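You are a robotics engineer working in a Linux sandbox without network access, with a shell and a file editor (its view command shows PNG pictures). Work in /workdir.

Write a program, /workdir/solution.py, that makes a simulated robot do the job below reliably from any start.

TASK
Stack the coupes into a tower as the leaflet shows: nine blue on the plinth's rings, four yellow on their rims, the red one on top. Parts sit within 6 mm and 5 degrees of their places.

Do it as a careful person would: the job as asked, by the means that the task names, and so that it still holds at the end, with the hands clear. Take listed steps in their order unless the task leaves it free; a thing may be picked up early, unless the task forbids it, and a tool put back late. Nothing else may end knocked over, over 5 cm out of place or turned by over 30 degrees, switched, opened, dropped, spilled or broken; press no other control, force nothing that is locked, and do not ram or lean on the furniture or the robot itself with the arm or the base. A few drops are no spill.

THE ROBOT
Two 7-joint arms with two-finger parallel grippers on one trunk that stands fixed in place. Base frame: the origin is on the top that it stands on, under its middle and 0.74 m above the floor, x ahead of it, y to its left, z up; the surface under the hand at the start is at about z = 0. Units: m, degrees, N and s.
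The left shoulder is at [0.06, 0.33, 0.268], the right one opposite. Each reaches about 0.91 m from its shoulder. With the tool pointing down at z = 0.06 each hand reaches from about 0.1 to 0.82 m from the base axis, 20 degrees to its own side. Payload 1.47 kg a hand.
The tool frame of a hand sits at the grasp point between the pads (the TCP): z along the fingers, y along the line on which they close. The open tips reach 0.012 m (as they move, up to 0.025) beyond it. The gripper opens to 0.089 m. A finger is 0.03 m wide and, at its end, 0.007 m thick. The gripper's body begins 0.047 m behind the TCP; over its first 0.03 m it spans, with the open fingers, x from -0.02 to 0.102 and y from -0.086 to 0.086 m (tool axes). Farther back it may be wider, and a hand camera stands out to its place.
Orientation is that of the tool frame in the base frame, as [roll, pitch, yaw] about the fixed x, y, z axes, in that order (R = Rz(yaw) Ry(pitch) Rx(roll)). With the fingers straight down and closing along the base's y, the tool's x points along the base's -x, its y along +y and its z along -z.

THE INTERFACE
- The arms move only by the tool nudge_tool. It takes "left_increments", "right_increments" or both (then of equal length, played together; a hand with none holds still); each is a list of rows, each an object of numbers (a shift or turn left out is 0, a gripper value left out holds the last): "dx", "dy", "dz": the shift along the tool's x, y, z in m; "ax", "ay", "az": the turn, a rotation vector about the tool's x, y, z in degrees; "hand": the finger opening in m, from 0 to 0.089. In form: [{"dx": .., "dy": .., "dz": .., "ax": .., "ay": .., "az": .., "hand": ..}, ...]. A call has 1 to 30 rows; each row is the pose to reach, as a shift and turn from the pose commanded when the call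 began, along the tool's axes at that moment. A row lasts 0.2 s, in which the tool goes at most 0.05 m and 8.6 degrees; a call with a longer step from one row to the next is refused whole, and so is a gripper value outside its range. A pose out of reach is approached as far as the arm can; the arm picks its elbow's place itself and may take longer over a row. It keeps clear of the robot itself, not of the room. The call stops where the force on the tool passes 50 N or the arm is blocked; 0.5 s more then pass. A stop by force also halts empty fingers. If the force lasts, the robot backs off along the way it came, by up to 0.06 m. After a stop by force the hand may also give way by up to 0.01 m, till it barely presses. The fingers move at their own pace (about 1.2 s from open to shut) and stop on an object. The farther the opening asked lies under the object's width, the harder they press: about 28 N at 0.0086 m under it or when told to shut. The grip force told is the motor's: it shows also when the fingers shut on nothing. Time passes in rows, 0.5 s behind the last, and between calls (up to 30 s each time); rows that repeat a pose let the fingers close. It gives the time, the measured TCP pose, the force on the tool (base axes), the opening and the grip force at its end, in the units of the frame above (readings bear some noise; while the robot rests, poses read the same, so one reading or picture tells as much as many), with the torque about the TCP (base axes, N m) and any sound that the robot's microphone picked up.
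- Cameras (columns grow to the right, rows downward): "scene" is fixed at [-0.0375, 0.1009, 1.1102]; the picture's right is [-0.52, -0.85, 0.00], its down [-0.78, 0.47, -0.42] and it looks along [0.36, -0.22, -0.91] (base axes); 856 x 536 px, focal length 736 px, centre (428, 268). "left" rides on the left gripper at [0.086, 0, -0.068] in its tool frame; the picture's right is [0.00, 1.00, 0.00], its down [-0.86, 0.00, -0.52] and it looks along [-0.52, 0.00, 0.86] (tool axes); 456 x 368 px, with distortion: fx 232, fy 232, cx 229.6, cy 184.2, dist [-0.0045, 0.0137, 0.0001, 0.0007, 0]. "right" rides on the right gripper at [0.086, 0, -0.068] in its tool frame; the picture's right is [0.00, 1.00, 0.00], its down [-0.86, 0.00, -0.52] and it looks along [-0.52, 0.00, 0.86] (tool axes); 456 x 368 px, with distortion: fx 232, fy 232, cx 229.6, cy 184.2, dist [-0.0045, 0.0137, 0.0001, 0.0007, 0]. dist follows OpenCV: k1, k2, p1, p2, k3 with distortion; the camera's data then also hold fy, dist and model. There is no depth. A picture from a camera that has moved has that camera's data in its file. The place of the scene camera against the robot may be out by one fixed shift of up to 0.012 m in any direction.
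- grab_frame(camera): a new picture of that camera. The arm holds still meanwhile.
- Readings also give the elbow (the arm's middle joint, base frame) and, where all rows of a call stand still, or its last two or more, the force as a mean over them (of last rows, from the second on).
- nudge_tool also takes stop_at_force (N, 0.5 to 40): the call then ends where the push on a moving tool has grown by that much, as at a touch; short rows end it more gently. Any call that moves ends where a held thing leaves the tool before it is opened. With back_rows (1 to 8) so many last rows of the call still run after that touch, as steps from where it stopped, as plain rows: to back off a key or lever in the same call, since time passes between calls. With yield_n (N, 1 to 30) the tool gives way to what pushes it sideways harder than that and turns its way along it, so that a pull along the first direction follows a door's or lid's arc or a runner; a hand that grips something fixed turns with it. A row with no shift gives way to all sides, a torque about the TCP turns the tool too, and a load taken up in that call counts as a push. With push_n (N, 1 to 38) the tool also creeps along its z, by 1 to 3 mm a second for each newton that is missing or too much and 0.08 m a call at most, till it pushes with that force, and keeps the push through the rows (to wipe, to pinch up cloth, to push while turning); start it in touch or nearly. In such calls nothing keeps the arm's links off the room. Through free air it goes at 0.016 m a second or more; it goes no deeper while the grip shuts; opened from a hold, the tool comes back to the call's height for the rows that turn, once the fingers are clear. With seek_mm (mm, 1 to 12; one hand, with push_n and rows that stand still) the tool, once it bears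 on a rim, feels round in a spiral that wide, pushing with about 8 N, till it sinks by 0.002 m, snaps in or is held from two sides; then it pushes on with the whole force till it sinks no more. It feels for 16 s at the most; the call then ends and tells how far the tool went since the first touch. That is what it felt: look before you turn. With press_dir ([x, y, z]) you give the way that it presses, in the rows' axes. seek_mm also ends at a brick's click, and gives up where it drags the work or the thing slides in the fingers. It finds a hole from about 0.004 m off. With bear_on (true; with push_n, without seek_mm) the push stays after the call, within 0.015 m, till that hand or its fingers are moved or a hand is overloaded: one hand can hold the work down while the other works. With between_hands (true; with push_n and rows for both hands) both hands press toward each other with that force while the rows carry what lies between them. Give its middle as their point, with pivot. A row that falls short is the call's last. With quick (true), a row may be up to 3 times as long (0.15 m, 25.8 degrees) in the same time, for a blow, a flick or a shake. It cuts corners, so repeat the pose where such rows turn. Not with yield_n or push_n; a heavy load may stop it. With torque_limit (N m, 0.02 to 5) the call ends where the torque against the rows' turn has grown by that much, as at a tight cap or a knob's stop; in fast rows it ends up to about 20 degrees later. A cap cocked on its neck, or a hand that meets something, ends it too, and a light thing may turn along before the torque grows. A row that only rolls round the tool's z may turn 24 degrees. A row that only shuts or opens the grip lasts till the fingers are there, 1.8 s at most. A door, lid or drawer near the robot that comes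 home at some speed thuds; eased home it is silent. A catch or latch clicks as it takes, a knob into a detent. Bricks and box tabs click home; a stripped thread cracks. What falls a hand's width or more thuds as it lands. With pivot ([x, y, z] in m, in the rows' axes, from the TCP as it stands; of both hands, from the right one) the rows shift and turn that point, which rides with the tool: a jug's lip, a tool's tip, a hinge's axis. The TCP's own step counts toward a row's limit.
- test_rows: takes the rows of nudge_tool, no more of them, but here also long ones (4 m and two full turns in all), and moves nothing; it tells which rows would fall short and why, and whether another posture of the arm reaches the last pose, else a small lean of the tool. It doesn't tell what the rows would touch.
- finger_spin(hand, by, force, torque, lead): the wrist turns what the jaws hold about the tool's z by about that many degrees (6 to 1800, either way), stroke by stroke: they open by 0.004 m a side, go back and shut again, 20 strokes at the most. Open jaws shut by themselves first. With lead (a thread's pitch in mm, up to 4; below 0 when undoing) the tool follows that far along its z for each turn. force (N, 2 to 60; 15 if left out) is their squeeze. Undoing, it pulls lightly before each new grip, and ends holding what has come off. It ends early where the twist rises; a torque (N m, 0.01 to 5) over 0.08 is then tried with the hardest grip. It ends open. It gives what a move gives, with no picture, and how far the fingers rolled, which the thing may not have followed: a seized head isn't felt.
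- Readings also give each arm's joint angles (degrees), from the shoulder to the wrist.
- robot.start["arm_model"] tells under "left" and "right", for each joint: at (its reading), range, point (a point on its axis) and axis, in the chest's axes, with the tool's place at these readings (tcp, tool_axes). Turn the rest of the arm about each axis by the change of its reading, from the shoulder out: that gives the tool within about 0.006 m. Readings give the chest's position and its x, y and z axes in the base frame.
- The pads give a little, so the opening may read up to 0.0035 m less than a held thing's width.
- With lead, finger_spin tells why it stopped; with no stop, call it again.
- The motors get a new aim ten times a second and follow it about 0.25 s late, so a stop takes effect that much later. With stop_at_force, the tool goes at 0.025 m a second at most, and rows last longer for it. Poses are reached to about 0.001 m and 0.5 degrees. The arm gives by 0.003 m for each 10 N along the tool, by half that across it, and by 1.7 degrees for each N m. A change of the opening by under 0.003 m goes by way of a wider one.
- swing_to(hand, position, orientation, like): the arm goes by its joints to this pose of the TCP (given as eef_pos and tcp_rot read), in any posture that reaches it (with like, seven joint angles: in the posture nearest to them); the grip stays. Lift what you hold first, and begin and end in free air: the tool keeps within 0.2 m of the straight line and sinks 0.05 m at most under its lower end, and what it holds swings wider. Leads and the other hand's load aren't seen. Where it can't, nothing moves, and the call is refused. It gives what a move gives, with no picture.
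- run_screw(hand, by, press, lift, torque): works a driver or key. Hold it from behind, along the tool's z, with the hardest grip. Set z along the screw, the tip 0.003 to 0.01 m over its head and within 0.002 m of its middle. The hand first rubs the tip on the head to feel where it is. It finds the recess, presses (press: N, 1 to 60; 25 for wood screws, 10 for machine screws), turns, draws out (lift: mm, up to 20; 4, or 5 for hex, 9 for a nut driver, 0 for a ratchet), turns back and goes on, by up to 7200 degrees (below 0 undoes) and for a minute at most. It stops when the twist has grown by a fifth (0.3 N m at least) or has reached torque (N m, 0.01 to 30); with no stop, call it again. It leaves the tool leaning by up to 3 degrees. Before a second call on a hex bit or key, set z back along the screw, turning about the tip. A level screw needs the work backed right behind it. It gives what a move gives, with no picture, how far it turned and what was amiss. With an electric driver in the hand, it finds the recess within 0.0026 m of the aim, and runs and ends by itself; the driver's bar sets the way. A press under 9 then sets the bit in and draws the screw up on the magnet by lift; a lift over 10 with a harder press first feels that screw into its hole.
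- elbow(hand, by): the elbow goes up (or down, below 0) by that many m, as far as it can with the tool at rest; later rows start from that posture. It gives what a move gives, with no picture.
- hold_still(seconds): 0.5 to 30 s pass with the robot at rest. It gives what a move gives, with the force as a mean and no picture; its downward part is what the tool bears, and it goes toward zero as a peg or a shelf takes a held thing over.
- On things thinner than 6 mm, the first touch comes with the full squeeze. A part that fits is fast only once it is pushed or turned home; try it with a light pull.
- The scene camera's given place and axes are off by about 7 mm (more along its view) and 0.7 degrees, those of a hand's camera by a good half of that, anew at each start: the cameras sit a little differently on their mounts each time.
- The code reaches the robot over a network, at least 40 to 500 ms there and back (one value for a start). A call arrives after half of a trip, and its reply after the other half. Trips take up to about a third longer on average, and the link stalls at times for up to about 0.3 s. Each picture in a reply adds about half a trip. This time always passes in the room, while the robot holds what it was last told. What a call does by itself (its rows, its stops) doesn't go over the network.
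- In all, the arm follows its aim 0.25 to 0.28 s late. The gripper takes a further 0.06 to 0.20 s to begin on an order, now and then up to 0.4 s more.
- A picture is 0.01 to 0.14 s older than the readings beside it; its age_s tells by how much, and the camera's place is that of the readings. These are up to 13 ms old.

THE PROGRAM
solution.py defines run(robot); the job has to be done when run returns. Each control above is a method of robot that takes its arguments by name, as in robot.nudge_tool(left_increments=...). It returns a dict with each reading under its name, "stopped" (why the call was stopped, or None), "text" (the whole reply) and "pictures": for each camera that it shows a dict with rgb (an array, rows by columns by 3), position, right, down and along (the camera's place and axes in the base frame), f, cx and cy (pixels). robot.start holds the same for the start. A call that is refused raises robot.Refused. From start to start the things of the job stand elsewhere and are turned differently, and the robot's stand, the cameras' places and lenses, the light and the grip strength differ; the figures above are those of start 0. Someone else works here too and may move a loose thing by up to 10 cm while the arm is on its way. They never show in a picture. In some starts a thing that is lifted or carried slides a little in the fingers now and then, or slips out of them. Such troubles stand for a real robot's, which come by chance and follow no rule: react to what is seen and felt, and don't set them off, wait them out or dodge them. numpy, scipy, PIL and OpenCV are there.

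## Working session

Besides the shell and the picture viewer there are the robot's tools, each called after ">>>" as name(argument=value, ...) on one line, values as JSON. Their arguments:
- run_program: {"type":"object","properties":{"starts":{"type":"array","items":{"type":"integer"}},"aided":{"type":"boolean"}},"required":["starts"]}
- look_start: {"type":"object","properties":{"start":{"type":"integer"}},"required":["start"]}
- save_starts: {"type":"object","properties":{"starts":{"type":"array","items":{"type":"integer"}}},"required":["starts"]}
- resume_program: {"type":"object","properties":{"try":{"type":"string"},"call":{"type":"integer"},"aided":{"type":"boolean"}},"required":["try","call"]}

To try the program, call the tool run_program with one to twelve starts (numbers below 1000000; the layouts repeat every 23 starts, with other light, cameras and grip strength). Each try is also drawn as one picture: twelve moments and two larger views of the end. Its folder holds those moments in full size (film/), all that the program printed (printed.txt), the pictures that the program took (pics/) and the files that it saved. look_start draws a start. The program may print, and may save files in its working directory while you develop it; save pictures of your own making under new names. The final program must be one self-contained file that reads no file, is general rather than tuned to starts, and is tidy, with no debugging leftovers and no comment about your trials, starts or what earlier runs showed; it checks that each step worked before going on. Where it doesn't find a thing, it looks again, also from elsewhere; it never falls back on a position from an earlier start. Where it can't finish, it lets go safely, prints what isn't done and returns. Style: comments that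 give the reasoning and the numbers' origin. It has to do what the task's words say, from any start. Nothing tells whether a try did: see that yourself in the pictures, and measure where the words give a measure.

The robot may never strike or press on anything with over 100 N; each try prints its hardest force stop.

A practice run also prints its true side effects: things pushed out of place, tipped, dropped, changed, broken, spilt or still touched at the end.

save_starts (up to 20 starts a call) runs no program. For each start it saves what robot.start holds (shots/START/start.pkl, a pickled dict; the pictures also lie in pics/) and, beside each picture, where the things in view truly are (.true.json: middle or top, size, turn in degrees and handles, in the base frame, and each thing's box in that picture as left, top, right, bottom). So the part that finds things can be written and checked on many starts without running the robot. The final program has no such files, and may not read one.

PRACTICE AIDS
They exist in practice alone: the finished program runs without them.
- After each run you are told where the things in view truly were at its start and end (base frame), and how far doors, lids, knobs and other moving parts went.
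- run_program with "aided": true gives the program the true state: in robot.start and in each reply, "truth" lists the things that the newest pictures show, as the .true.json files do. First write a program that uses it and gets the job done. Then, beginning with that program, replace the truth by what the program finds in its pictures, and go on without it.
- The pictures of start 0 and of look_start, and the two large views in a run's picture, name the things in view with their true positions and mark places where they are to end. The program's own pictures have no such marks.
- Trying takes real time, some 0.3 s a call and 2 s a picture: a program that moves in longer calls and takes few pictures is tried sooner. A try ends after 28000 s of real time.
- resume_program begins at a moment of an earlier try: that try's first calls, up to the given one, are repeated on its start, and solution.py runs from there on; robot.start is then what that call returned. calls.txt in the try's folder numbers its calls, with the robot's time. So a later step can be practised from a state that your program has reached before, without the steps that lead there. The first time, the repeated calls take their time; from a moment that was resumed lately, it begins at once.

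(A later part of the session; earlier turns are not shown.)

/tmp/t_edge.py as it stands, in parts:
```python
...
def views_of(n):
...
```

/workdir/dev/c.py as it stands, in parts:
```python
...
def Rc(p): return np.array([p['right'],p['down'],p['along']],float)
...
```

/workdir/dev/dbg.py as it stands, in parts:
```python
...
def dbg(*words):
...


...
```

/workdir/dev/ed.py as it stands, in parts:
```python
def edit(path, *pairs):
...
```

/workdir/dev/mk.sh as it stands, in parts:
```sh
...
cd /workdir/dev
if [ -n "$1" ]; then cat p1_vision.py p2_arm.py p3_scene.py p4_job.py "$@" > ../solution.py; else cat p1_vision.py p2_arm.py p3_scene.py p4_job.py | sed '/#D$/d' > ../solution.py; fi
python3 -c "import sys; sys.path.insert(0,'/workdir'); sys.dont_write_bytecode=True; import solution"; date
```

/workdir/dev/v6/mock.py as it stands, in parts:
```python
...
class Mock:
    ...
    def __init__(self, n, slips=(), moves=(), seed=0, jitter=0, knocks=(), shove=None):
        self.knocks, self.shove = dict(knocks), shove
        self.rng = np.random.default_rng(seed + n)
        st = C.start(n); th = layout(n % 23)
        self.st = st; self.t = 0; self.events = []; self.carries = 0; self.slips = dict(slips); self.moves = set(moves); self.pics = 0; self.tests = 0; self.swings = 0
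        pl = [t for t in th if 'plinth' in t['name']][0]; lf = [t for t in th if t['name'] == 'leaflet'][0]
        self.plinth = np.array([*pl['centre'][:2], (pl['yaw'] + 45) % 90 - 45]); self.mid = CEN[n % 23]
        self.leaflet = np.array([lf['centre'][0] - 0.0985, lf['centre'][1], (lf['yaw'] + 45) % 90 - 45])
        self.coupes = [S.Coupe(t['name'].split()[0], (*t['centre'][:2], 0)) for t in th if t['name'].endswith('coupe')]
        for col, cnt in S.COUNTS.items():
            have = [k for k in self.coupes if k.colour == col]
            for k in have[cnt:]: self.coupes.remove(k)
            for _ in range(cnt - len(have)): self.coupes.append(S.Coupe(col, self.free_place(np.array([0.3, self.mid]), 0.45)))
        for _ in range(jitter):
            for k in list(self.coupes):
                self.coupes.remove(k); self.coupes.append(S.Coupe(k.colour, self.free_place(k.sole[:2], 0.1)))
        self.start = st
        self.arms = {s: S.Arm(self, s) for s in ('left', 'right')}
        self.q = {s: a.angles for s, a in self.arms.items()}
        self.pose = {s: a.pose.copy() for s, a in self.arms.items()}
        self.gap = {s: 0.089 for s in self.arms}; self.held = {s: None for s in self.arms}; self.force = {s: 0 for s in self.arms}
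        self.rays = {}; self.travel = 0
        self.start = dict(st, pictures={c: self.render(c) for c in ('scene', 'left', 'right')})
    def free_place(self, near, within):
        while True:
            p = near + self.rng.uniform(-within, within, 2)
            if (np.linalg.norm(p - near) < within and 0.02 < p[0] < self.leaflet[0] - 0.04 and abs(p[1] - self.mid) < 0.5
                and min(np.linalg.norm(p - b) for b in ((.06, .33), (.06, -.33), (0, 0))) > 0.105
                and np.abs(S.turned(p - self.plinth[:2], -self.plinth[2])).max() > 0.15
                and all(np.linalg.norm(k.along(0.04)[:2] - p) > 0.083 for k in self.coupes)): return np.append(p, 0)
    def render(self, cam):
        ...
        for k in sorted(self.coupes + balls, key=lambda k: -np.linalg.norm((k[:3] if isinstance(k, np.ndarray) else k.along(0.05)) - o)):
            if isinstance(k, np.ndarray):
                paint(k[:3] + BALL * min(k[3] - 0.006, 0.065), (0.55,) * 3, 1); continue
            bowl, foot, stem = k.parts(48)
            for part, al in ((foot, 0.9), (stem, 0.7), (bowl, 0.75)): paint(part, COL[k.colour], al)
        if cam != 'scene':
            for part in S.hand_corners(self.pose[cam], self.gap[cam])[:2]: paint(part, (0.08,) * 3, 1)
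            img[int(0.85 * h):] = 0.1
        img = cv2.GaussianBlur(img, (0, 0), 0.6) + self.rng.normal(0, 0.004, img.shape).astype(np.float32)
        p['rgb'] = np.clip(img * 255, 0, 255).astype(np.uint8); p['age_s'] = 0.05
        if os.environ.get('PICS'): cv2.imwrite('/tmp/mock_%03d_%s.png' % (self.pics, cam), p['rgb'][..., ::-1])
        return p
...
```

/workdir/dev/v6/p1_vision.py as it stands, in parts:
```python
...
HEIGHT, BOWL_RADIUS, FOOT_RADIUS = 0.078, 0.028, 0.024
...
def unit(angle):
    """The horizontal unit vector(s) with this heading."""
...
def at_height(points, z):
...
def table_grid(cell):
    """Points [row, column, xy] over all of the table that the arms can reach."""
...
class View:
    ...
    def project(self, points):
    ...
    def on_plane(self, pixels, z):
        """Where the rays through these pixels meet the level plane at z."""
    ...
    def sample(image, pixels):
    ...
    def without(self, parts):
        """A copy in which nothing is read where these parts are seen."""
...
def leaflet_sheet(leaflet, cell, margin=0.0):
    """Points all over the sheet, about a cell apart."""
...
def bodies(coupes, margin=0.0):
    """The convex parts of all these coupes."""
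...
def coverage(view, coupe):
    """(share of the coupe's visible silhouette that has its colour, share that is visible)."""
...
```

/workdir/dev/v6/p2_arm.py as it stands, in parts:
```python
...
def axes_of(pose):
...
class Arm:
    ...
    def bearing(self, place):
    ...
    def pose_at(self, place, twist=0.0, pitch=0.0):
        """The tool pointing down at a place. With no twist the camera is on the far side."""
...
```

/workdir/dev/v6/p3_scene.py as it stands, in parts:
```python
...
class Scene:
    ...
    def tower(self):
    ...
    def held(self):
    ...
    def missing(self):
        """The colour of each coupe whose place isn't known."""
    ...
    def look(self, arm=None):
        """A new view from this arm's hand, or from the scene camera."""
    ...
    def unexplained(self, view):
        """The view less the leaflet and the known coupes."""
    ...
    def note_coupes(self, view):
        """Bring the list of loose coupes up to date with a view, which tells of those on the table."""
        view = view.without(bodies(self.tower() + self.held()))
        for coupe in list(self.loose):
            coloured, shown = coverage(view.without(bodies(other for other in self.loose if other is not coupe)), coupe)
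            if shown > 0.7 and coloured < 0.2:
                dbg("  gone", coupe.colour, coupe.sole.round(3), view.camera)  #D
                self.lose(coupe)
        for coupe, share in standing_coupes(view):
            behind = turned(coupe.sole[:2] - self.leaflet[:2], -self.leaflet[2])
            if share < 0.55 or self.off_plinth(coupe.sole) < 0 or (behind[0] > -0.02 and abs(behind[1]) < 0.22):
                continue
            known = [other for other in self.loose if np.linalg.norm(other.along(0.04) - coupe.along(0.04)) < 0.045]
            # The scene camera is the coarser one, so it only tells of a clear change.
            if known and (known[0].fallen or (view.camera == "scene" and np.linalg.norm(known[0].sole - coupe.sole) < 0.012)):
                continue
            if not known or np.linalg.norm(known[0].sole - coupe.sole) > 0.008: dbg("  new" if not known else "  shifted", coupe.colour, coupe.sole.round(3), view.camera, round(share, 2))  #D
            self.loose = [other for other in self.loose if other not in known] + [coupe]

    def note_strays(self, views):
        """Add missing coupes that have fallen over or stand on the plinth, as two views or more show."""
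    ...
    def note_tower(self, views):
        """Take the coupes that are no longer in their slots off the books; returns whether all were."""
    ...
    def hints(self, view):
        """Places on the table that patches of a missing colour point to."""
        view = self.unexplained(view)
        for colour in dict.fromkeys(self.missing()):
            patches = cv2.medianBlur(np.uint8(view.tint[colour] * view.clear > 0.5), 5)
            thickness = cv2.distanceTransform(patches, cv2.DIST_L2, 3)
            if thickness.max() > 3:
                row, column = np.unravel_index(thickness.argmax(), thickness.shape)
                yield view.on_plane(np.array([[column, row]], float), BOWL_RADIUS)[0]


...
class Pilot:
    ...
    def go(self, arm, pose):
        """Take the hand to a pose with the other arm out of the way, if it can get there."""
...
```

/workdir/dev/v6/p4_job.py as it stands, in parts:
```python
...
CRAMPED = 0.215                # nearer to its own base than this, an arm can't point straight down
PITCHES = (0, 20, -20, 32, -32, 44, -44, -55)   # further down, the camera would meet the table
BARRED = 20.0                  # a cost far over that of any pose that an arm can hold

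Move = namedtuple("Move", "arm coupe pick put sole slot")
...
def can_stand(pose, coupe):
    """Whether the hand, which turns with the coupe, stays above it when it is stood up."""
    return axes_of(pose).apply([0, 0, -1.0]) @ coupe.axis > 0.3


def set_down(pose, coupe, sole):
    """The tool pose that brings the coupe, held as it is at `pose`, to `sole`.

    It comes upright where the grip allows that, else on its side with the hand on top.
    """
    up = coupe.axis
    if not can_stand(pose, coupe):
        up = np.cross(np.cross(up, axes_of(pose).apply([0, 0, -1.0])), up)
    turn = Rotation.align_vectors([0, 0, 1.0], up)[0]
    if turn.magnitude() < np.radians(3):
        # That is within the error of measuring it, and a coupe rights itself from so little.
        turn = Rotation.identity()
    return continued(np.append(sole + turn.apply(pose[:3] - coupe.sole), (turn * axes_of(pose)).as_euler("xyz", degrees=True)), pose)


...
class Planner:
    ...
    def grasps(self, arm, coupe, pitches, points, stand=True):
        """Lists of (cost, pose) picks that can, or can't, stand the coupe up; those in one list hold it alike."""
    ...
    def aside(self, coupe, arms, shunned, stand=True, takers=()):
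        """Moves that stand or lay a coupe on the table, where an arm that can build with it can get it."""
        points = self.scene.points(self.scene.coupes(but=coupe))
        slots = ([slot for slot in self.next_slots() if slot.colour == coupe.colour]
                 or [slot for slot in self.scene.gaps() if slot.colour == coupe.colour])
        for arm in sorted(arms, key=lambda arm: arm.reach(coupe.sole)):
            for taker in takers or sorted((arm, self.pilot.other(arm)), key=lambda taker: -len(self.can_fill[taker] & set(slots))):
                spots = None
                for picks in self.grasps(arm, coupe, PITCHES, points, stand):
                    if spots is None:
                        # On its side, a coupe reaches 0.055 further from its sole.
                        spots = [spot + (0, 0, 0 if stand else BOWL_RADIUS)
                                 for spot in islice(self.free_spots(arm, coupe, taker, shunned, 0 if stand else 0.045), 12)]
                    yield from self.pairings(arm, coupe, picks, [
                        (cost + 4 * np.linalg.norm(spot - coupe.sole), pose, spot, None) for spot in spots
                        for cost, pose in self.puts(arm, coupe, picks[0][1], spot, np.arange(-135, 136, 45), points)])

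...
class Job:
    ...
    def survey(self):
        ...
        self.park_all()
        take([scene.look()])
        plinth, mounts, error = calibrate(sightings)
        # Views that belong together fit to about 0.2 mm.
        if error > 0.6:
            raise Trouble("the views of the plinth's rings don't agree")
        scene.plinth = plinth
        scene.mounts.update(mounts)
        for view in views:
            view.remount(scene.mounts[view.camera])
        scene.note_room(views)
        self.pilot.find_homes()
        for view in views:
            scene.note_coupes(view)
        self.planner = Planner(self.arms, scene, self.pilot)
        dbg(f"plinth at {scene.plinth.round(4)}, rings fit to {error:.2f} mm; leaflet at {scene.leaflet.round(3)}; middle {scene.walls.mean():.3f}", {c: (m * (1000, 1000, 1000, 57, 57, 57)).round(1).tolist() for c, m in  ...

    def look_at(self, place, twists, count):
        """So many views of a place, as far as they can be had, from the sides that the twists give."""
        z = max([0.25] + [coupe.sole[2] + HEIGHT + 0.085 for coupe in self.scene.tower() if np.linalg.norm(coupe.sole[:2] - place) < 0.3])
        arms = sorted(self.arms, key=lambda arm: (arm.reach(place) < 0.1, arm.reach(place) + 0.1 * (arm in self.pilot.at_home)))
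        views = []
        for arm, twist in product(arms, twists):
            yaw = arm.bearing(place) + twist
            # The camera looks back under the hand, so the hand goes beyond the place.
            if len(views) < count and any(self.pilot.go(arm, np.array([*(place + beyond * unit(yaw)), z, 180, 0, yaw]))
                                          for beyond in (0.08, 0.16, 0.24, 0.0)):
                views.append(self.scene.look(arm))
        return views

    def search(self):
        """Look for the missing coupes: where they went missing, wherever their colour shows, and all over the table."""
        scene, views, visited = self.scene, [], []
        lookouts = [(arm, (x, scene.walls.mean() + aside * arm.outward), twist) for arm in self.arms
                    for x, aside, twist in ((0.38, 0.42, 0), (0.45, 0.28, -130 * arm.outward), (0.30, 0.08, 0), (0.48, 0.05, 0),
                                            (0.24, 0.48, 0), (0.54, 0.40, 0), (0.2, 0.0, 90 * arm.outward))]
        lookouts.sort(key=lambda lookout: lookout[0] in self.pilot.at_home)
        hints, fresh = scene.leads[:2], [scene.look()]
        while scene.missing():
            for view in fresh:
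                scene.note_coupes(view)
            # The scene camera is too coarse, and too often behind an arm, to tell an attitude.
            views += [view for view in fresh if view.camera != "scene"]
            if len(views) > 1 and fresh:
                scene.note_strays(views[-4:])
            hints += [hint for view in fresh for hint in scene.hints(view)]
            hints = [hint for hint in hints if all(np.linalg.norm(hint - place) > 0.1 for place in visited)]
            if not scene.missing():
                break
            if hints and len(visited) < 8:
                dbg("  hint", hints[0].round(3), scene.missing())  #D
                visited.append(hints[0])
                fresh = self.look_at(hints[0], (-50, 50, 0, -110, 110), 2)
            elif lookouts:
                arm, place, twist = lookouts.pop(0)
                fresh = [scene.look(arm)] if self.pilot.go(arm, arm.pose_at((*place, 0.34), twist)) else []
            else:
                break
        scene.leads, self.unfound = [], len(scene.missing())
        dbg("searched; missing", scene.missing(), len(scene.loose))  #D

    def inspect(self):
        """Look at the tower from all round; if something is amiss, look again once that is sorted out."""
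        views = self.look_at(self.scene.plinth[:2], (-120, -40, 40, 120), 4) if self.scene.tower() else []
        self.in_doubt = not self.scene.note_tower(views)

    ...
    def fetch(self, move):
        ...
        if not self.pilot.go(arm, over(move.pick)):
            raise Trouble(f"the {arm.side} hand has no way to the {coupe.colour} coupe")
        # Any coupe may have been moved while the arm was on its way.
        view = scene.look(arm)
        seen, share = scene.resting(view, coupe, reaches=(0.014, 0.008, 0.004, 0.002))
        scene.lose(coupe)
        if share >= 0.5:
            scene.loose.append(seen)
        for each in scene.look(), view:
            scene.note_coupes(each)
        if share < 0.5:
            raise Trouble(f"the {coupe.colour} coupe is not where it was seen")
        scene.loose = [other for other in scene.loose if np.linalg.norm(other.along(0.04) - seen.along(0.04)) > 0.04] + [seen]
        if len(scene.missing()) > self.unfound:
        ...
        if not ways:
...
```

View /workdir/dev/z.png

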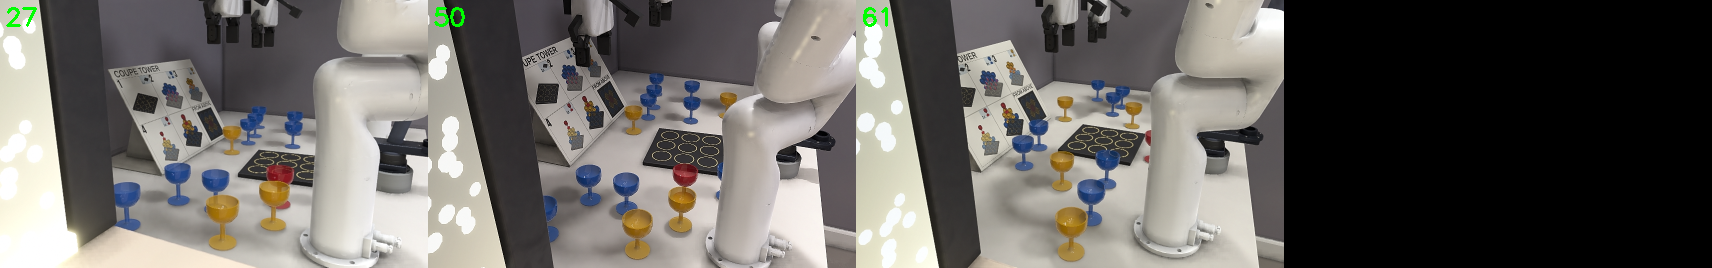

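```bash
cd /workdir/runs; grep -n -B12 -A14 impassable 019_start190/dbg.txt | cut -c1-260 | head -90; echo ======; grep -n -B6 -A10 "met something" 019_start184/dbg.txt | cut -c1-260; echo =====; grep -n -B6 -A10 "did not close" 019_start182/dbg.txt | cut -c1-260
```

```text
76-[190] None: off by [-0.6 -0.2  0. ] mm 1.0 right 283.3 [ 0.44 -0.08  0.  ]
77-[204] pick left yellow [0.4468 0.1389 0.    ] moved [-1.8 -1.9  0. ] 0.89 gap 0.0545 28.3 twist 0 pitch 0.0
78-[208]   held [ 0.4 -0.8  1.7] tilt 0.5 0.94 gap 0.0545
79-[211]   down True [ 0.3 -0.6  1.7]
80-[214] None: off by [-0.  -0.4  0. ] mm 0.75 left 318.0 [0.44 0.19 0.  ]
81-[222] pick left blue [0.3191 0.0475 0.0359] moved [-0.9 -1.4 -0. ] 0.67 gap 0.0556 27.8 twist 22 pitch 0.0
82-[226]   held [-0.9  2.5 -1.9] tilt 93.2 0.43 gap 0.0556
83-[229]   down True [ 0.4  0.1 -4.2]
84-[232] None: off by [ 1.4 -1.6 -0. ] mm 0.6 left 347.1 [ 0.32  -0.14   0.028]
85-[232]   no carry right [ 0.321 -0.142  0.028] -84 20 -> [ 0.32 -0.05  0.  ] -90 no last [ 0.047  0.169  0.01  -0.005] [  0.32  -0.05   0.08 180.   -70.02 -42.85]
86-[244] pick right blue [ 0.3217 -0.1414  0.028 ] moved [ 0.3  0.2 -0. ] 0.56 gap 0.0556 28.0 twist -85 pitch 20.0
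87-[250]   held [-3.   3.6 -3.5] tilt 5.4 0.5 gap 0.0556
88:[250]   impassable [  0.319  -0.108   0.099 180.08  -69.997 -49.782] [  0.37   -0.169   0.005 180.008  14.628 -49.737] [  0.319  -0.108   0.074 180.    -70.021 -49.727] [ 0.047 -0.027  0.05   0.073] [  0.37  -0.16   0.02 180.01   7.3  -49.74]
89-[250] TROUBLE there is no room for the coupe as it is held now [  0.319  -0.108   0.099 180.08  -69.997 -49.782] 
90-[253]   held [ 0.3 -0.6 -0. ] tilt 4.8 0.5 gap 0.0556
91-[260]   held [ 0.3  0.2 -2.7] tilt 88.2 0.5 gap 0.0556
92-[263]   down True [0.6 0.5 0.7]
93-[266] None: off by [ 2.1 -2.7  0. ] mm 0.6 right 409.6 [ 0.29  -0.11   0.028]
94-[266]   no carry right [ 0.292 -0.113  0.028] -77 20 -> [ 0.35 -0.05  0.  ] -90 no last [ 0.047  0.168  0.014 -0.   ] [  0.35  -0.05   0.07 180.   -68.24 -45.97]
95-[272] pick right blue [ 0.2925 -0.113   0.028 ] moved [ 0.5 -0.3  0. ] 0.64 gap 0.0553 27.5 twist -77 pitch 20.0
96-[276]   held [-1.9  1.1 -3.6] tilt 4.4 0.5 gap 0.0553
97:[276]   impassable [  0.289  -0.079   0.099 179.98  -68.271 -42.543] [  0.347  -0.132   0.006 180.001  17.377 -42.555] [  0.289  -0.079   0.074 180.    -68.239 -42.579] [-0.005  0.161  0.027  0.097] [  0.2   -0.     0.19 180.   -68.24 -42.58]
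98-[276] TROUBLE there is no room for the coupe as it is held now [  0.289  -0.079   0.099 179.98  -68.271 -42.543] 
99-[279]   held [ 0.1 -0.7 -0.3] tilt 3.5 0.47 gap 0.0553
100-[279]   no carry right [ 0.288 -0.08   0.036] -90 -68 -> [ 0.35 -0.08  0.  ] -91 no last [ 0.047  0.168  0.009 -0.002] [  0.35  -0.08   0.08 179.99 -71.82 -49.2 ]
101-[279]   no carry right [ 0.288 -0.08   0.036] -90 -68 -> [0.41 0.01 0.  ] -91 no last [ 0.047  0.177  0.031 -0.007] [  0.41   0.01   0.08 179.99 -71.82 -45.81]
102-[283]   held [-0.1  0.3 -0.1] tilt 0.2 0.47 gap 0.0553
103-[286]   down True [ 0.2 -0.2  0.1]
104-[289] None: off by [ 3.2 -3.7  0. ] mm 0.98 right 454.2 [ 0.29 -0.14  0.  ]
105-[295] pick right blue [ 0.2939 -0.1436  0.    ] moved [0.7 0.1 0. ] 0.83 gap 0.0553 27.9 twist -104 pitch 0.0
106-[299]   held [ 1.2 -1.5  2.5] tilt 2.1 0.82 gap 0.0553
107-[302]   down True [-0.3 -0.7  2.8]
108-[303]   held [-0.   0.3  2.3] tilt 1.6 0.86 gap 0.0553
109-[306] blue at [0.0, 0.0]: off by [-1.   0.5 -0. ] mm 0.81 right 479.8 [0.2263 0.1372 0.012 ]
110-[317] pick left blue [0.3568 0.4427 0.    ] moved [ 0.3 -0.   0. ] 0.95 gap 0.0552 28.0 twist 0 pitch 0.0
111-[321]   held [ 1.2 -0.7  3.3] tilt 2.6 0.86 gap 0.0552
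======
33-[39]   new blue [ 0.398 -0.613  0.   ] right 0.99
34-[39]   new yellow [ 0.153 -0.442  0.   ] scene 0.87
35-[39] front [1. 1.] [25.5 26.3 13.2 13.1] 
36- [[0.2 0.9 0.9 0.9 0.9 0.9 0.9 0.9 0.9 0.2 0.9 0.9 0.9 0.2]
37- [0.6 0.9 0.9 0.9 0.9 0.9 0.9 0.9 0.9 0.2 0.9 0.9 0.9 0.2]]
38-[39] plinth at [ 0.3795 -0.196  -2.2976  0.012 ], rings fit to 0.19 mm; leaflet at [ 0.51  -0.188  0.   ]; middle -0.200 {'left': [-0.7, 1.1, -3.9, 0.2, -0.2, -0.3], 'right': [2.2, -2.8, -7.1, -0.0, -0.1, 0.5], 'scene': [1.1, 0.7, 15.9, 0.6, -0.2, -0.2]}
39:[53] TROUBLE the fingers met something on their way down [  0.076  -0.189   0.092 179.9    20.2   110.3  ] 
40-[56]   hint [ 0.081 -0.202] ['blue']
41-[62]   new blue [ 0.141 -0.208  0.   ] right 1.0
42-[62] searched; missing [] 14
43-[72] pick right yellow [ 0.1514 -0.4409  0.    ] moved [-2.  -0.6  0. ] 0.96 gap 0.0551 20.1 twist 1 pitch 20.0
44-[76]   held [-0.3 -1.1  0.5] tilt 0.4 0.85 gap 0.0551
45-[79]   down True [-0.  -0.1  1. ]
46-[82] None: off by [-0.1  0.5  0. ] mm 0.9 right 139.3 [ 0.23 -0.53  0.  ]
47-[82]   no carry right [ 0.141 -0.207  0.   ] -43 20 -> [ 0.2  -0.11  0.  ] -44 no first things
48-[82]   no carry right [ 0.141 -0.207  0.   ] -43 20 -> [ 0.2  -0.11  0.  ] 0 no first things
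49-[82]   no carry right [ 0.141 -0.207  0.   ] -43 20 -> [ 0.2  -0.05  0.  ] -44 no first things
=====
33-[37]   new blue [ 0.067 -0.447  0.   ] scene 0.61
34-[37] front [1. 1.] [47.2 30.6 15.7 15.3] 
35- [[ 0.3  0.8  0.8  0.8  0.8  0.8  0.8  0.8  0.8  0.3  0.8  0.8  0.8  0.3]
36- [20.   1.8  1.1  1.7  1.3  0.8  1.1  0.8  0.8  0.7  0.8  0.8  0.8  0.2]]
37-[37] plinth at [ 0.2459 -0.1498  0.263   0.012 ], rings fit to 0.21 mm; leaflet at [ 0.478 -0.172  0.   ]; middle -0.148 {'left': [3.2, -5.3, -5.5, -0.0, 0.0, 0.7], 'right': [1.8, 2.6, -0.4, 0.4, -0.2, 0.2], 'scene': [-0.7, -0.1, 1.0, -0.2, 0.3, 0.7]}
38-[45] pick right blue [ 0.1919 -0.4743  0.    ] moved [ 0.6 -0.4  0. ] 0.9 gap 0.04 0.1 twist 0 pitch 20.0
39:[45] TROUBLE the fingers did not close on a bowl [  0.196  -0.479   0.07  179.928  20.    -47.719] 
40-[49]   hint [ 0.192 -0.474] ['blue']
41-[55]   new blue [ 0.128 -0.517  0.   ] right 0.94
42-[55] searched; missing [] 14
43-[65] pick right blue [ 0.0633 -0.1975  0.    ] moved [2.8 1.4 0. ] 0.91 gap 0.0551 27.7 twist 1 pitch 20.0
44-[69]   held [-2.  -0.2 -1.6] tilt 0.5 0.86 gap 0.0551
45-[72]   down True [ 0.  -0.4 -1.1]
46-[75] None: off by [1.6 0.3 0. ] mm 0.75 right 121.4 [0.26 0.04 0.  ]
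47-[75]   no leave right [ 0.065 -0.447  0.   ] 0 20 -> [0.41 0.19 0.  ] -45 no first reach [  0.45   0.2    0.16 180.    20.    11.06]
48-[75]   DETOUR right 4 False
49-[89] pick right blue [ 0.0657 -0.4466  0.    ] moved [0.3 0.4 0. ] 1.0 gap 0.0555 27.7 twist 0 pitch 20.0
```

```bash
cd /workdir/runs; for f in 01[5-9]_*/; do g=$f/dbg.txt; [ -f $g ] || g=$f/printed.txt; grep -h -A4 -E "pick .* 0\.0[23][0-9]* *\] moved" $g | grep -E "pick|held|off by|TROUBLE" | sed "s#^#${f:0:12} #" | cut -c1-170; done | head -90
```

```text
017_start141 [235] pick right blue [ 0.1546 -0.1787  0.0347] moved [ 0.6 -0.7 -0. ] 0.81 gap 0.056 28.0 twist -35 pitch 32.0 swivels [None, None, None] [None, None, None]
017_start141 [240]   held [ 0.8  0.6 -0.4] tilt 89.4 0.87 gap 0.056
017_start141 [241] TROUBLE the coupe met something on its way in [  0.353  -0.15    0.052 179.7    38.1   -20.8  ] 
017_start141 [244]   held [-0.3  0.   0.5] tilt 90.0 0.9 gap 0.056
017_start141 [249]   held [-0.3 -0.4 -1.1] tilt 89.7 0.93 gap 0.056
017_start141 [273] pick right blue [ 0.4092 -0.1703  0.028 ] moved [-3.4  4.   0. ] 0.6 gap 0.0553 27.9 twist 79 pitch 20.0 swivels [None, None, None] [None, -25, None]
017_start141 [282]   held [ 3.  -3.2 -2.1] tilt 4.3 0.73 gap 0.0553
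017_start141 [288] None: off by [-0.6 -0.   0. ] mm 0.98 right 520.2 [ 0.41 -0.11  0.  ]
017_start141 [296] pick right blue [ 0.4097 -0.1101  0.    ] moved [ 0.2 -0.1  0. ] 0.92 gap 0.0552 28.1 twist -89 pitch 0.0 swivels [None, None, None] [None, None, -25]
017_start141 [451] pick right blue [ 0.1741 -0.1278  0.036 ] moved [ 0.9 -0.6  0. ] 0.67 gap 0.0545 28.0 twist -139 pitch -32.0 swivels [None, None, None] [None, 25, 0]
017_start141 [462]   held [ 0.6  1.4 -0.8] tilt 1.8 0.77 gap 0.0545
017_start141 [468] None: off by [-0.5 -0.   0. ] mm 0.59 right 846.1 [0.38 0.04 0.  ]
017_start141 [476] pick right blue [ 0.4094 -0.2315  0.    ] moved [ 2.1 -1.3  0. ] 1.0 gap 0.0554 27.9 twist -119 pitch 0.0 swivels [None, None, None] [None, None, -25]
017_start160 [184] pick left blue [0.1717 0.0012 0.037 ] moved [-0.4  0.5 -0. ] 0.56 gap 0.055 21.2 twist 93 pitch 0.0 swivels [None, None, None] [None, None, None]
017_start160 [188]   held [ 0.4 -1.  -1.1] tilt 87.3 0.92 gap 0.0537
017_start160 [194] None: off by [ 5.1 -0.2 -0. ] mm 0.4 left 347.9 [0.44  0.13  0.028]
017_start160 [194] TROUBLE the coupe is not where it was let go [  0.412   0.079   0.075 179.9     5.4    62.4  ] 
017_start160 [228] pick right blue [0.4435 0.1287 0.0248] moved [-0.3  0.6  0. ] 0.64 gap 0.0556 21.2 twist 14 pitch -32.0 swivels [None, None, None] [None, None, None]
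017_start160 [234]   held [-1.2  0.7  0.4] tilt 2.5 0.83 gap 0.0556
017_start160 [240] None: off by [ 2.8 -0.6  0. ] mm 0.56 right 437.1 [0.44 0.07 0.  ]
017_start160 [248] pick right blue [ 0.2724 -0.1732  0.    ] moved [-0.2  1.5  0. ] 0.95 gap 0.0558 20.3 twist 74 pitch 0.0 swivels [None, None, None] [None, None, None]
017_start160 [763] pick right blue [ 0.2911 -0.3194  0.0234] moved [ 0.6 -0.3  0. ] 0.73 gap 0.0555 20.5 twist 137 pitch 0.0 swivels [None, None, None] [None, None, None]
017_start160 [767]   held [-0.1  0.4  1.3] tilt 91.2 0.7 gap 0.0555
017_start160 [773] None: off by [ 1.6 -2.1 -0. ] mm 0.38 right 1363.0 [ 0.44  -0.23   0.028]
017_start160 [773] TROUBLE the coupe is not where it was let go [  0.457  -0.294   0.078 180.2    -3.6   104.68 ] 
017_start160 [803] pick right blue [ 0.4286 -0.2313  0.0261] moved [-2.  -0.7  0. ] 0.84 gap 0.0546 20.6 twist -81 pitch 20.0 swivels [None, None, None] [None, None, None
017_start160 [805] TROUBLE the blue coupe slipped out [  0.458  -0.358   0.182 180.1    19.9   -76.6  ] 
017_start160 [835] pick right blue [ 0.4262 -0.236   0.0241] moved [-1.2  1.1  0. ] 0.87 gap 0.0538 20.7 twist -80 pitch 20.0 swivels [None, None, None] [None, None, None
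017_start160 [837] TROUBLE the blue coupe slipped out [  0.457  -0.358   0.187 180.1    14.7   -78.   ] 
017_start160 [868] pick right blue [ 0.5038 -0.4475  0.0242] moved [ 0.1 -0.4  0. ] 0.95 gap 0.0553 21.0 twist 99 pitch 20.0 swivels [None, None, None] [None, None, None]
017_start160 [874]   held [ -7.  -26.1   7.1] tilt 24.4 0.47 gap 0.0553
017_start160 [880] None: off by [0. 0. 0.] mm 0.0 right 1551.6 [ 0.44 -0.41  0.  ]
017_start160 [880] TROUBLE the coupe is not where it was let go [   0.45    -0.371    0.123  179.88   -43.    -101.78 ] 
018_start141 [234] pick left blue [0.3786 0.0084 0.0212] moved [-1.1  1.1  0. ] 0.86 gap 0.0537 27.6 twist -7 pitch 20.0 swivels [None, None, None] [None, None, None]
018_start141 [238]   held [-3.6  3.7  4.6] tilt 2.9 0.43 gap 0.0537
018_start141 [244] None: off by [ 1.1 -1.9  0. ] mm 0.98 left 390.2 [ 0.41 -0.05  0.  ]
018_start160 [170] pick left blue [0.3477 0.0434 0.0346] moved [0.8 0.5 0. ] 0.82 gap 0.0541 21.4 twist -61 pitch 20.0 swivels [None, None, None] [None, None, None]
018_start160 [172] TROUBLE the blue coupe slipped out [  0.437   0.069   0.187 180.1   -65.611 -87.725] 
018_start160 [226] pick right blue [ 0.3891 -0.0101  0.0234] moved [-0.3  0.5  0. ] 0.74 gap 0.0549 21.0 twist 49 pitch -32.0 swivels [None, None, None] [None, None, None
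018_start160 [230]   held [0.7 1.  0.6] tilt 0.7 0.82 gap 0.0549
018_start160 [236] None: off by [ 0.4 -1.7  0. ] mm 0.8 right 430.5 [ 0.44 -0.02  0.  ]
018_start162 [384] pick right yellow [ 0.4081 -0.0167  0.0233] moved [ 0.7 -1.7  0. ] 1.0 gap 0.0546 27.9 twist 7 pitch 20.0 swivels [None, None, None] [None, None, None]
018_start162 [388]   held [-1.1  0.2 -0.2] tilt 0.2 0.43 gap 0.0546
018_start162 [394] None: off by [-0.1  0.3  0. ] mm 0.97 right 712.6 [0.41 0.01 0.  ]
018_start162 [400] pick right yellow [0.4099 0.0102 0.    ] moved [ 0.  -0.1  0. ] 0.94 gap 0.0547 28.1 twist -89 pitch 0.0 swivels [None, None, None] [None, None, None]
019_start190 [222] pick left blue [0.3191 0.0475 0.0359] moved [-0.9 -1.4 -0. ] 0.67 gap 0.0556 27.8 twist 22 pitch 0.0
019_start190 [226]   held [-0.9  2.5 -1.9] tilt 93.2 0.43 gap 0.0556
019_start190 [232] None: off by [ 1.4 -1.6 -0. ] mm 0.6 left 347.1 [ 0.32  -0.14   0.028]
019_start190 [244] pick right blue [ 0.3217 -0.1414  0.028 ] moved [ 0.3  0.2 -0. ] 0.56 gap 0.0556 28.0 twist -85 pitch 20.0
019_start190 [250]   held [-3.   3.6 -3.5] tilt 5.4 0.5 gap 0.0556
019_start190 [250] TROUBLE there is no room for the coupe as it is held now [  0.319  -0.108   0.099 180.08  -69.997 -49.782] 
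019_start190 [253]   held [ 0.3 -0.6 -0. ] tilt 4.8 0.5 gap 0.0556
019_start190 [272] pick right blue [ 0.2925 -0.113   0.028 ] moved [ 0.5 -0.3  0. ] 0.64 gap 0.0553 27.5 twist -77 pitch 20.0
019_start190 [276]   held [-1.9  1.1 -3.6] tilt 4.4 0.5 gap 0.0553
019_start190 [276] TROUBLE there is no room for the coupe as it is held now [  0.289  -0.079   0.099 179.98  -68.271 -42.543] 
019_start190 [279]   held [ 0.1 -0.7 -0.3] tilt 3.5 0.47 gap 0.0553
```

```bash
cd /tmp/mock/g; for f in f9 f17 f19; do echo "=== $f"; ls *$f* ; done; cat /workdir/dev/all.sh /workdir/dev/sum.sh; ls | tr '\n' ' '
```

```text
=== f9
f9.txt
=== f17
f17.txt
=== f19
f19.txt
#!/bin/bash
# usage: all.sh tag starts...
tag=$1; shift; mkdir -p /tmp/mock/$tag; cd /workdir/dev; cp ../solution.py /tmp/mock/$tag/solution.py
printf '%s\n' "$@" | SOL=/tmp/mock/$tag xargs -P 2 -I{} sh -c "timeout 900 python3 -u mock.py {} > /tmp/mock/$tag/{}.txt 2>&1"
./sum.sh $tag "$@"
#!/bin/bash
tag=$1; shift
for n in "$@"; do f=/tmp/mock/$tag/$n.txt; echo "$n: $(tail -1 $f | cut -c8-240 | sed 's/ pics.*swings/ sw/; s/events=\[\]//') no=$(grep -c '  no ' $f) tr=$(grep -c TROUBLE $f) det=$(grep -c DETOUR $f) imp=$(grep -c IMPASSE $f)"; done
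f13.txt f16.txt f17.txt f19.txt f21.txt f23.txt f24.txt f28.txt f31.txt f39.txt f4.txt f47.txt f49.txt f50.txt f9.txt solution.py 
```

```bash
cd /workdir/dev; cat > e.py <<'E'
from ed import edit
edit('p3_scene.py',
'''        """Bring the list of loose coupes up to date with a view, which tells of those on the table."""
        view = view.without(bodies(self.tower() + self.held()))
        for coupe in list(self.loose):
            coloured, shown = coverage(view.without(bodies(other for other in self.loose if other is not coupe)), coupe)
''',
'''        """Bring the list of loose coupes up to date with a hand's view, which tells of those on the table."""
        view = view.without(bodies(self.tower() + self.held()))
        for coupe in list(self.loose):
            hiding = [leaflet_sheet(self.leaflet, 0.05)] + bodies(other for other in self.loose if other is not coupe)
            coloured, shown = coverage(view.without(hiding), coupe)
''',
'''            # The scene camera is the coarser one, so it only tells of a clear change.
            if known and (known[0].fallen or (view.camera == "scene" and np.linalg.norm(known[0].sole - coupe.sole) < 0.012)):
                continue
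''',
'''            if known and known[0].fallen:
                continue
''',
'''        """Places on the table that patches of a missing colour point to."""
        view = self.unexplained(view)
        for colour in dict.fromkeys(self.missing()):
            patches = cv2.medianBlur(np.uint8(view.tint[colour] * view.clear > 0.5), 5)
            thickness = cv2.distanceTransform(patches, cv2.DIST_L2, 3)
            if thickness.max() > 3:
                row, column = np.unravel_index(thickness.argmax(), thickness.shape)
                yield view.on_plane(np.array([[column, row]], float), BOWL_RADIUS)[0]
''',
'''        """Places on the table that patches of a missing colour point to, the thickest patch first."""
        view, grid = self.unexplained(view), table_grid(0.005).reshape(-1, 2)
        points = at_height(grid, 0.045)   # between the middles of a standing and a lying bowl
        patches = np.uint8(sum(view.tint[colour] for colour in set(self.missing())) * view.clear > 0.5)
        thickness = (view.sample(cv2.distanceTransform(cv2.medianBlur(patches, 3), cv2.DIST_L2, 3), view.project(points))
                     * np.maximum((points - view.position) @ view.axes[2], 0) / view.focal[0])
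        # A known coupe leaves a fringe of up to 0.005 round its mask; a bowl is 0.02 thick.
        while thickness.max() > 0.007:
            place = grid[thickness.argmax()]
            thickness[np.linalg.norm(grid - place, axis=1) < 0.05] = 0
            yield place
''')
edit('p4_job.py',
'''        for view in views:
            scene.note_coupes(view)
        self.planner''',
'''        for view in views:
            if view.camera != "scene":
                scene.note_coupes(view)
        self.planner''',
'''    def look_at(self, place, twists, count):
        """So many views of a place, as far as they can be had, from the sides that the twists give."""''',
'''    def views_of(self, place, twists):
        """Views of a place, one by one as far as they can be had, from the sides that the twists give."""''',
'''        views = []
        for arm, twist in product(arms, twists):
            yaw = arm.bearing(place) + twist
            # The camera looks back under the hand, so the hand goes beyond the place.
            if len(views) < count and any(self.pilot.go(arm, np.array([*(place + beyond * unit(yaw)), z, 180, 0, yaw]))
                                          for beyond in (0.08, 0.16, 0.24, 0.0)):
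                views.append(self.scene.look(arm))
        return views
''',
'''        for arm, twist in product(arms, twists):
            yaw = arm.bearing(place) + twist
            # The camera looks back under the hand, so the hand goes beyond the place.
            if any(self.pilot.go(arm, np.array([*(place + beyond * unit(yaw)), z, 180, 0, yaw])) for beyond in (0.08, 0.16, 0.24, 0.0)):
                yield self.scene.look(arm)
''',
'''        hints, fresh = scene.leads[:2], [scene.look()]
        while scene.missing():
            for view in fresh:
                scene.note_coupes(view)
            # The scene camera is too coarse, and too often behind an arm, to tell an attitude.
            views += [view for view in fresh if view.camera != "scene"]
            if len(views) > 1 and fresh:
                scene.note_strays(views[-4:])
            hints += [hint for view in fresh for hint in scene.hints(view)]
            hints = [hint for hint in hints if all(np.linalg.norm(hint - place) > 0.1 for place in visited)]
            if not scene.missing():
                break
            if hints and len(visited) < 8:
                dbg("  hint", hints[0].round(3), scene.missing())  #D
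                visited.append(hints[0])
                fresh = self.look_at(hints[0], (-50, 50, 0, -110, 110), 2)
            elif lookouts:
                arm, place, twist = lookouts.pop(0)
                fresh = [scene.look(arm)] if self.pilot.go(arm, arm.pose_at((*place, 0.34), twist)) else []
            else:
                break
''',
'''        # The scene camera is coarse, and an arm or the furniture may hide anything from it. So
        # it only tells the hands where to look.
        overview = scene.look()
        while count := len(scene.missing()):
            hints = chain(scene.leads[:2], *map(scene.hints, [*views[:-5:-1], overview]))
            hint = next((hint for hint in hints if all(np.linalg.norm(hint - place) > 0.1 for place in visited)), None)
            if hint is not None and len(visited) < 10:
                dbg("  hint", hint.round(3), scene.missing())  #D
                visited.append(hint)
                fresh = islice(self.views_of(hint, (-50, 50, 0, -110, 110)), 2)
            elif lookouts:
                arm, place, twist = lookouts.pop(0)
                fresh = [scene.look(arm)] if self.pilot.go(arm, arm.pose_at((*place, 0.34), twist)) else []
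            else:
                break
            for view in fresh:
                views.append(view)
                scene.note_coupes(view)
                if len(views) > 1:
                    scene.note_strays(views[-4:])
                if len(scene.missing()) < count:
                    break
''',
'''        views = self.look_at(self.scene.plinth[:2], (-120, -40, 40, 120), 4) if self.scene.tower() else []
        self.in_doubt = not self.scene.note_tower(views)''',
'''        views = self.views_of(self.scene.plinth[:2], (-120, -40, 40, 120))
        self.in_doubt = bool(self.scene.tower()) and not self.scene.note_tower(list(islice(views, 4)))''',
'''        for each in scene.look(), view:
            scene.note_coupes(each)
''',
'''        scene.note_coupes(view)
''',
'''PITCHES = (0, 20, -20, 32, -32, 44, -44, -55)   # further down, the camera would meet the table
''',
'''PITCHES = (0, 20, -20, 32, -32, 44, -44, -55)   # further down, the camera would meet the table
LEANS = (32, -44, -32, 20, -55)                 # a quarter turn on, these leave the hand the most room
''',
'''    return axes_of(pose).apply([0, 0, -1.0]) @ coupe.axis > 0.3
''',
'''    return not coupe.fallen or axes_of(pose).apply([0, 0, -1.0]) @ coupe.axis > 0.3
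''',
'''    if turn.magnitude() < np.radians(3):
        # That is within the error of measuring it, and a coupe rights itself from so little.
''',
'''    if turn.magnitude() < np.radians(3 if sole[2] else 8):
        # That is within the error of measuring it, and on the table a coupe rights itself from more.
''',
'''                for picks in self.grasps(arm, coupe, PITCHES, points, stand):''',
'''                for picks in self.grasps(arm, coupe, dict.fromkeys(LEANS * (stand and coupe.lying) + PITCHES), points, stand):''')
edit('mock.py',
'''        while True:
            p = near + self.rng.uniform(-within, within, 2)
''','''        while True:
            within *= 1.002
            p = near + self.rng.uniform(-within, within, 2)
''',
'''        img = cv2.GaussianBlur(img, (0, 0), 0.6)''',
'''        if cam == 'scene':
            if p['along'][2] > -0.6: img[:, :200] = 0.12
            p['position'] = (np.array(p['position']) + self.cam_err[:3] * 0.004).tolist()
            p['right'], p['down'], p['along'] = Rot.from_rotvec(self.cam_err[3:] * 0.45, degrees=True).apply(C.Rc(p)).tolist()
        img = cv2.GaussianBlur(img, (0, 0), 0.6)''',
'''        self.rays = {}; self.travel = 0''','''        self.rays = {}; self.travel = 0; self.cam_err = np.random.default_rng(n).normal(0, 1.3, 6)''')
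E
python3 e.py && ./mk.sh dbg.py && ./all.sh h 27 50 61 1 f9 f17 f19 f31 f49 f16 f24 f50
```

```text
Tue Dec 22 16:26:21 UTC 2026
27:  27 BAD done=0 worst=276.7 carries=0 t=57 sw=2 events=['CRASH'] cpu 14 no=0 tr=0 det=0 imp=0
50:  50 BAD done=0 worst=276.7 carries=0 t=62 sw=4 events=['wall right -0.005', 'wall right -0.012', 'wall right -0.020', 'CRASH'] cpu 13 no=0 tr=0 det=0 imp=0
61:  61 BAD done=0 worst=239.7 carries=0 t=143 sw=27 events=['CRASH'] cpu 27 no=0 tr=0 det=1 imp=0
1:  1 BAD done=0 worst=268.5 carries=0 t=75 sw=17 events=['CRASH'] cpu 11 no=0 tr=0 det=0 imp=0
f9:  26 BAD done=0 worst=426.3 carries=0 t=55 sw=10 events=['CRASH'] cpu 10 no=0 tr=0 det=0 imp=0
f17:  46 BAD done=0 worst=289.3 carries=0 t=79 sw=21 events=['CRASH'] cpu 15 no=0 tr=0 det=1 imp=0
f19:  37 BAD done=0 worst=431.6 carries=0 t=47 sw=10  cpu 12 no=0 tr=8 det=0 imp=0
f31:  34 BAD done=0 worst=251.2 carries=0 t=85 sw=14 events=['CRASH'] cpu 14 no=0 tr=0 det=0 imp=0
f49:  2 BAD done=0 worst=451.7 carries=0 t=57 sw=5 events=['CRASH'] cpu 13 no=0 tr=0 det=0 imp=0
f16:  33 BAD done=0 worst=373.4 carries=0 t=64 sw=4 events=['CRASH'] cpu 14 no=0 tr=0 det=0 imp=0
f24:  24 BAD done=0 worst=259.9 carries=0 t=96 sw=17 events=['CRASH'] cpu 14 no=0 tr=0 det=0 imp=0
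f50:  49 BAD done=0 worst=399.6 carries=0 t=64 sw=10 events=['CRASH'] cpu 9 no=0 tr=0 det=0 imp=0
```

```bash
cd /tmp/mock/h; tail -22 1.txt | cut -c1-200; echo; cut -c1-220 50.txt | head -40; echo; cut -c1-260 f19.txt | head -50
```

```text
         ~~~~~^^^
  File "/tmp/mock/h/solution.py", line 2072, in run
    Job(RECORDER).build()
    ~~~~~~~~~~~~~~~~~~~^^
  File "/tmp/mock/h/solution.py", line 2016, in build
    if not self.step():
           ~~~~~~~~~^^
  File "/tmp/mock/h/solution.py", line 1991, in step
    elif move := self.planner.choose():
                 ~~~~~~~~~~~~~~~~~~~^^
  File "/tmp/mock/h/solution.py", line 1676, in choose
    return next((move for move in self.moves() if self.ways(move, parked=True)), None)
  File "/tmp/mock/h/solution.py", line 1676, in <genexpr>
    return next((move for move in self.moves() if self.ways(move, parked=True)), None)
                                  ~~~~~~~~~~^^
  File "/tmp/mock/h/solution.py", line 1643, in moves
    yield from self.aside(coupe, self.arms, [other.sole for other in awkward if other is not coupe])
  File "/tmp/mock/h/solution.py", line 1606, in aside
    for picks in self.grasps(arm, coupe, dict.fromkeys(LEANS * (stand and coupe.lying) + PITCHES), points, stand):
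                                                       ~~~~~~^~~~~~~~~~~~~~~~~~~~~~~~~
TypeError: can't multiply sequence by non-int of type 'numpy.bool'
RESULT  1 BAD done=0 worst=268.5 carries=0 t=75 pics=13 tests=12 swings=17 events=['CRASH'] cpu 11

[0] room: leaflet [ 0.51 -0.02  0.  ] walls [-0.64   0.552] 0.53
[0] cal scene 88 [ 0.2371 -0.0084  6.5494  0.0276]
[0] cal left 60 [0.3077 0.0035 6.0082 0.012 ]
[0] cal right 117 [0.3077 0.0035 5.9962 0.012 ]
[3] cal left 169 [ 0.2459 -0.0031  6.0003  0.0118]
[3] home left [  0.34   0.43   0.36 180.     0.    20.  ] [ 18.22 -39.22 -25.   125.3  -15.51  91.15  18.04]
[3] home right [  0.32  -0.48   0.36 180.     0.   -30.  ] [  8.23 -39.21 -25.   125.27 -15.51  91.15  18.04]
[15] cal left 216 [ 0.246  -0.003   5.9957  0.012 ]
[15] cal left 200 [ 0.246  -0.003   5.9983  0.012 ]
[15] cal left 211 [ 0.246  -0.003   5.9995  0.012 ]
[15] room: leaflet [ 0.51 -0.02  0.  ] walls [-0.64   0.552] 0.53
[15] home left [  0.34   0.43   0.36 180.     0.    20.  ] [ 18.22 -39.22 -25.   125.3  -15.51  91.15  18.04]
[15] home right [  0.32  -0.48   0.36 180.     0.   -30.  ] [  8.23 -39.21 -25.   125.27 -15.51  91.15  18.04]
[27] cal right 210 [ 0.246  -0.003   6.0051  0.012 ]
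[27] cal right 203 [ 0.246 -0.003  6.     0.012]
[27] cal right 213 [ 0.246  -0.003   5.9974  0.012 ]
[27] room: leaflet [ 0.51 -0.02  0.  ] walls [-0.64   0.552] 0.47
[31] cal scene 90 [ 0.237  -0.0077  6.5523  0.028 ]
[31] room: leaflet [ 0.51  -0.028  3.   ] walls [-0.688  0.552] 0.64
[31] room: leaflet [ 0.51  -0.028  3.   ] walls [-0.688  0.552] 0.64
[31] home left [  0.34   0.43   0.36 180.     0.    20.  ] [ 18.22 -39.22 -25.   125.3  -15.51  91.15  18.04]
[31] home right [  0.34  -0.56   0.36 180.     0.   -40.  ] [ 43.92 -51.32 -50.   114.16 -37.63 101.65  38.41]
[31]   new blue [0.428 0.427 0.   ] left 1.0
[31]   new blue [0.399 0.293 0.   ] left 1.0
[31]   new blue [0.309 0.293 0.   ] left 1.0
[31]   new yellow [ 0.435 -0.065  0.   ] left 1.0
[31]   new blue [ 0.324 -0.361  0.   ] right 1.0
[31]   new blue [ 0.428 -0.18   0.   ] right 1.0
[31]   new blue [ 0.472 -0.397  0.   ] right 1.0
[31]   new blue [ 0.439 -0.27   0.   ] right 1.0
[31]   new blue [ 0.286 -0.205  0.   ] right 1.0
[31]   new blue [0.108 0.168 0.   ] left 0.95
[31]   new red [0.2   0.212 0.   ] left 0.92
[31]   new yellow [0.241 0.401 0.   ] right 0.69
[31]   new yellow [ 0.181 -0.286  0.   ] right 0.85
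[31] front [ 1. -1.] [25.5 25.7 13.1 13.3] 
 [[0.9 0.9 0.2 0.9 0.9 0.9 0.9 0.9 0.9 0.9 0.2 0.9 0.9 0.2]
 [1.  0.9 0.2 0.9 0.9 0.9 0.9 0.9 0.9 0.9 0.2 0.9 0.9 0.2]]
[31] plinth at [ 0.246  -0.003   5.9968  0.012 ], rings fit to 0.02 mm; leaflet at [ 0.51  -0.028  3.   ]; middle -0.068 {'left': [-0.0, 0.0, -0.0, -0.0, -0.0, -0.0], 'right': [0.0, 0.1, 0.0, -0.0, 0.0, -0.0]}
[32]   hint [0.17 0.33] ['yellow']

FUZZ 37 {'seed': 19, 'slips': {7: 'lie', 18: 'lie'}, 'knocks': {}, 'moves': [11, 4], 'jitter': 1}
[0] room: leaflet [ 0.518 -0.088  3.   ] walls [-0.704  0.536] 0.79
[0] cal scene 22 [ 0.3368 -0.0981 13.2808 -0.0009]
[0] cal left 202 [ 0.338  -0.103  12.9997  0.0119]
[0] home left [  0.36   0.38   0.36 180.     0.    10.  ] [ 28.24 -39.23 -25.   125.3  -15.51  91.16  18.06]
[0] home right [  0.34  -0.56   0.36 180.     0.   -40.  ] [ 44.08 -51.49 -50.   114.17 -37.75 101.77  38.55]
Trouble: cannot.
[1] TROUBLE cannot [   0.39    -0.041    0.337  180.       0.    -180.   ] [   0.549   -0.33     0.216  180.       0.    -180.   ] Traceback (most recent call last):
  File "/tmp/mock/h/solution.py", line 2016, in build
    if not self.step():
           ~~~~~~~~~^^
  File "/tmp/mock/h/solution.py", line 1984, in step
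    self.survey()
    ~~~~~~~~~~~^^
  File "/tmp/mock/h/solution.py", line 1732, in survey
    take(self.circle_plinth(arm, height))
         ~~~~~~~~~~~~~~~~~~^^^^^^^^^^^^^
  File "/tmp/mock/h/solution.py", line 1713, in circle_plinth
    if any(self.pilot.go(arm, arm.pose_at(at_height(place, z), twist * share))
       ~~~^^^^^^^^^^^^^^^^^^^^^^^^^^^^^^^^^^^^^^^^^^^^^^^^^^^^^^^^^^^^^^^^^^^^
           for z, share in product((height, height + 0.06), (1.0, 0.7, 0.4))):
           ^^^^^^^^^^^^^^^^^^^^^^^^^^^^^^^^^^^^^^^^^^^^^^^^^^^^^^^^^^^^^^^^^^
  File "/tmp/mock/h/solution.py", line 1713, in <genexpr>
    if any(self.pilot.go(arm, arm.pose_at(at_height(place, z), twist * share))
           ~~~~~~~~~~~~~^^^^^^^^^^^^^^^^^^^^^^^^^^^^^^^^^^^^^^^^^^^^^^^^^^^^^^
  File "/tmp/mock/h/solution.py", line 1390, in go
    self.make_way_for(arm)
    ~~~~~~~~~~~~~~~~~^^^^^
  File "/tmp/mock/h/solution.py", line 1383, in make_way_for
    if not self.park(self.other(arm)) and self.park(arm):
           ~~~~~~~~~^^^^^^^^^^^^^^^^^
  File "/tmp/mock/h/solution.py", line 1374, in park
    if arm in self.homes and arm not in self.at_home and self.travel(arm, self.homes[arm].pose):
                                                         ~~~~~~~~~~~^^^^^^^^^^^^^^^^^^^^^^^^^^^
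  File "/tmp/mock/h/solution.py", line 1368, in travel
    self.follow(arm, way.steps)
    ~~~~~~~~~~~^^^^^^^^^^^^^^^^
  File "/tmp/mock/h/solution.py", line 1363, in follow
    arm.swivel_to(step)
    ~~~~~~~~~~~~~^^^^^^
  File "/tmp/mock/h/solution.py", line 917, in swivel_to
    self.swing(self.pose, angles)
    ~~~~~~~~~~^^^^^^^^^^^^^^^^^^^
  File "/tmp/mock/h/solution.py", line 905, in swing
    stopped = self.settle(self.robot.swing_to(hand=self.side, position=pose[:3].tolist(), like=angles.tolist(),
                          ~~~~~~~~~~~~~~~~~~~^^^^^^^^^^^^^^^^^^^^^^^^^^^^^^^^^^^^^^^^^^^^^^^^^^^^^^^^^^^^^^^^^^
                                              orientation=wrap(pose[3:]).tolist()), pose)
                                              ^^^^^^^^^^^^^^^^^^^^^^^^^^^^^^^^^^^^
  File "/tmp/mock/h/solution.py", line 2041, in call
    reply = getattr(self._robot, name)(**kwargs)
```

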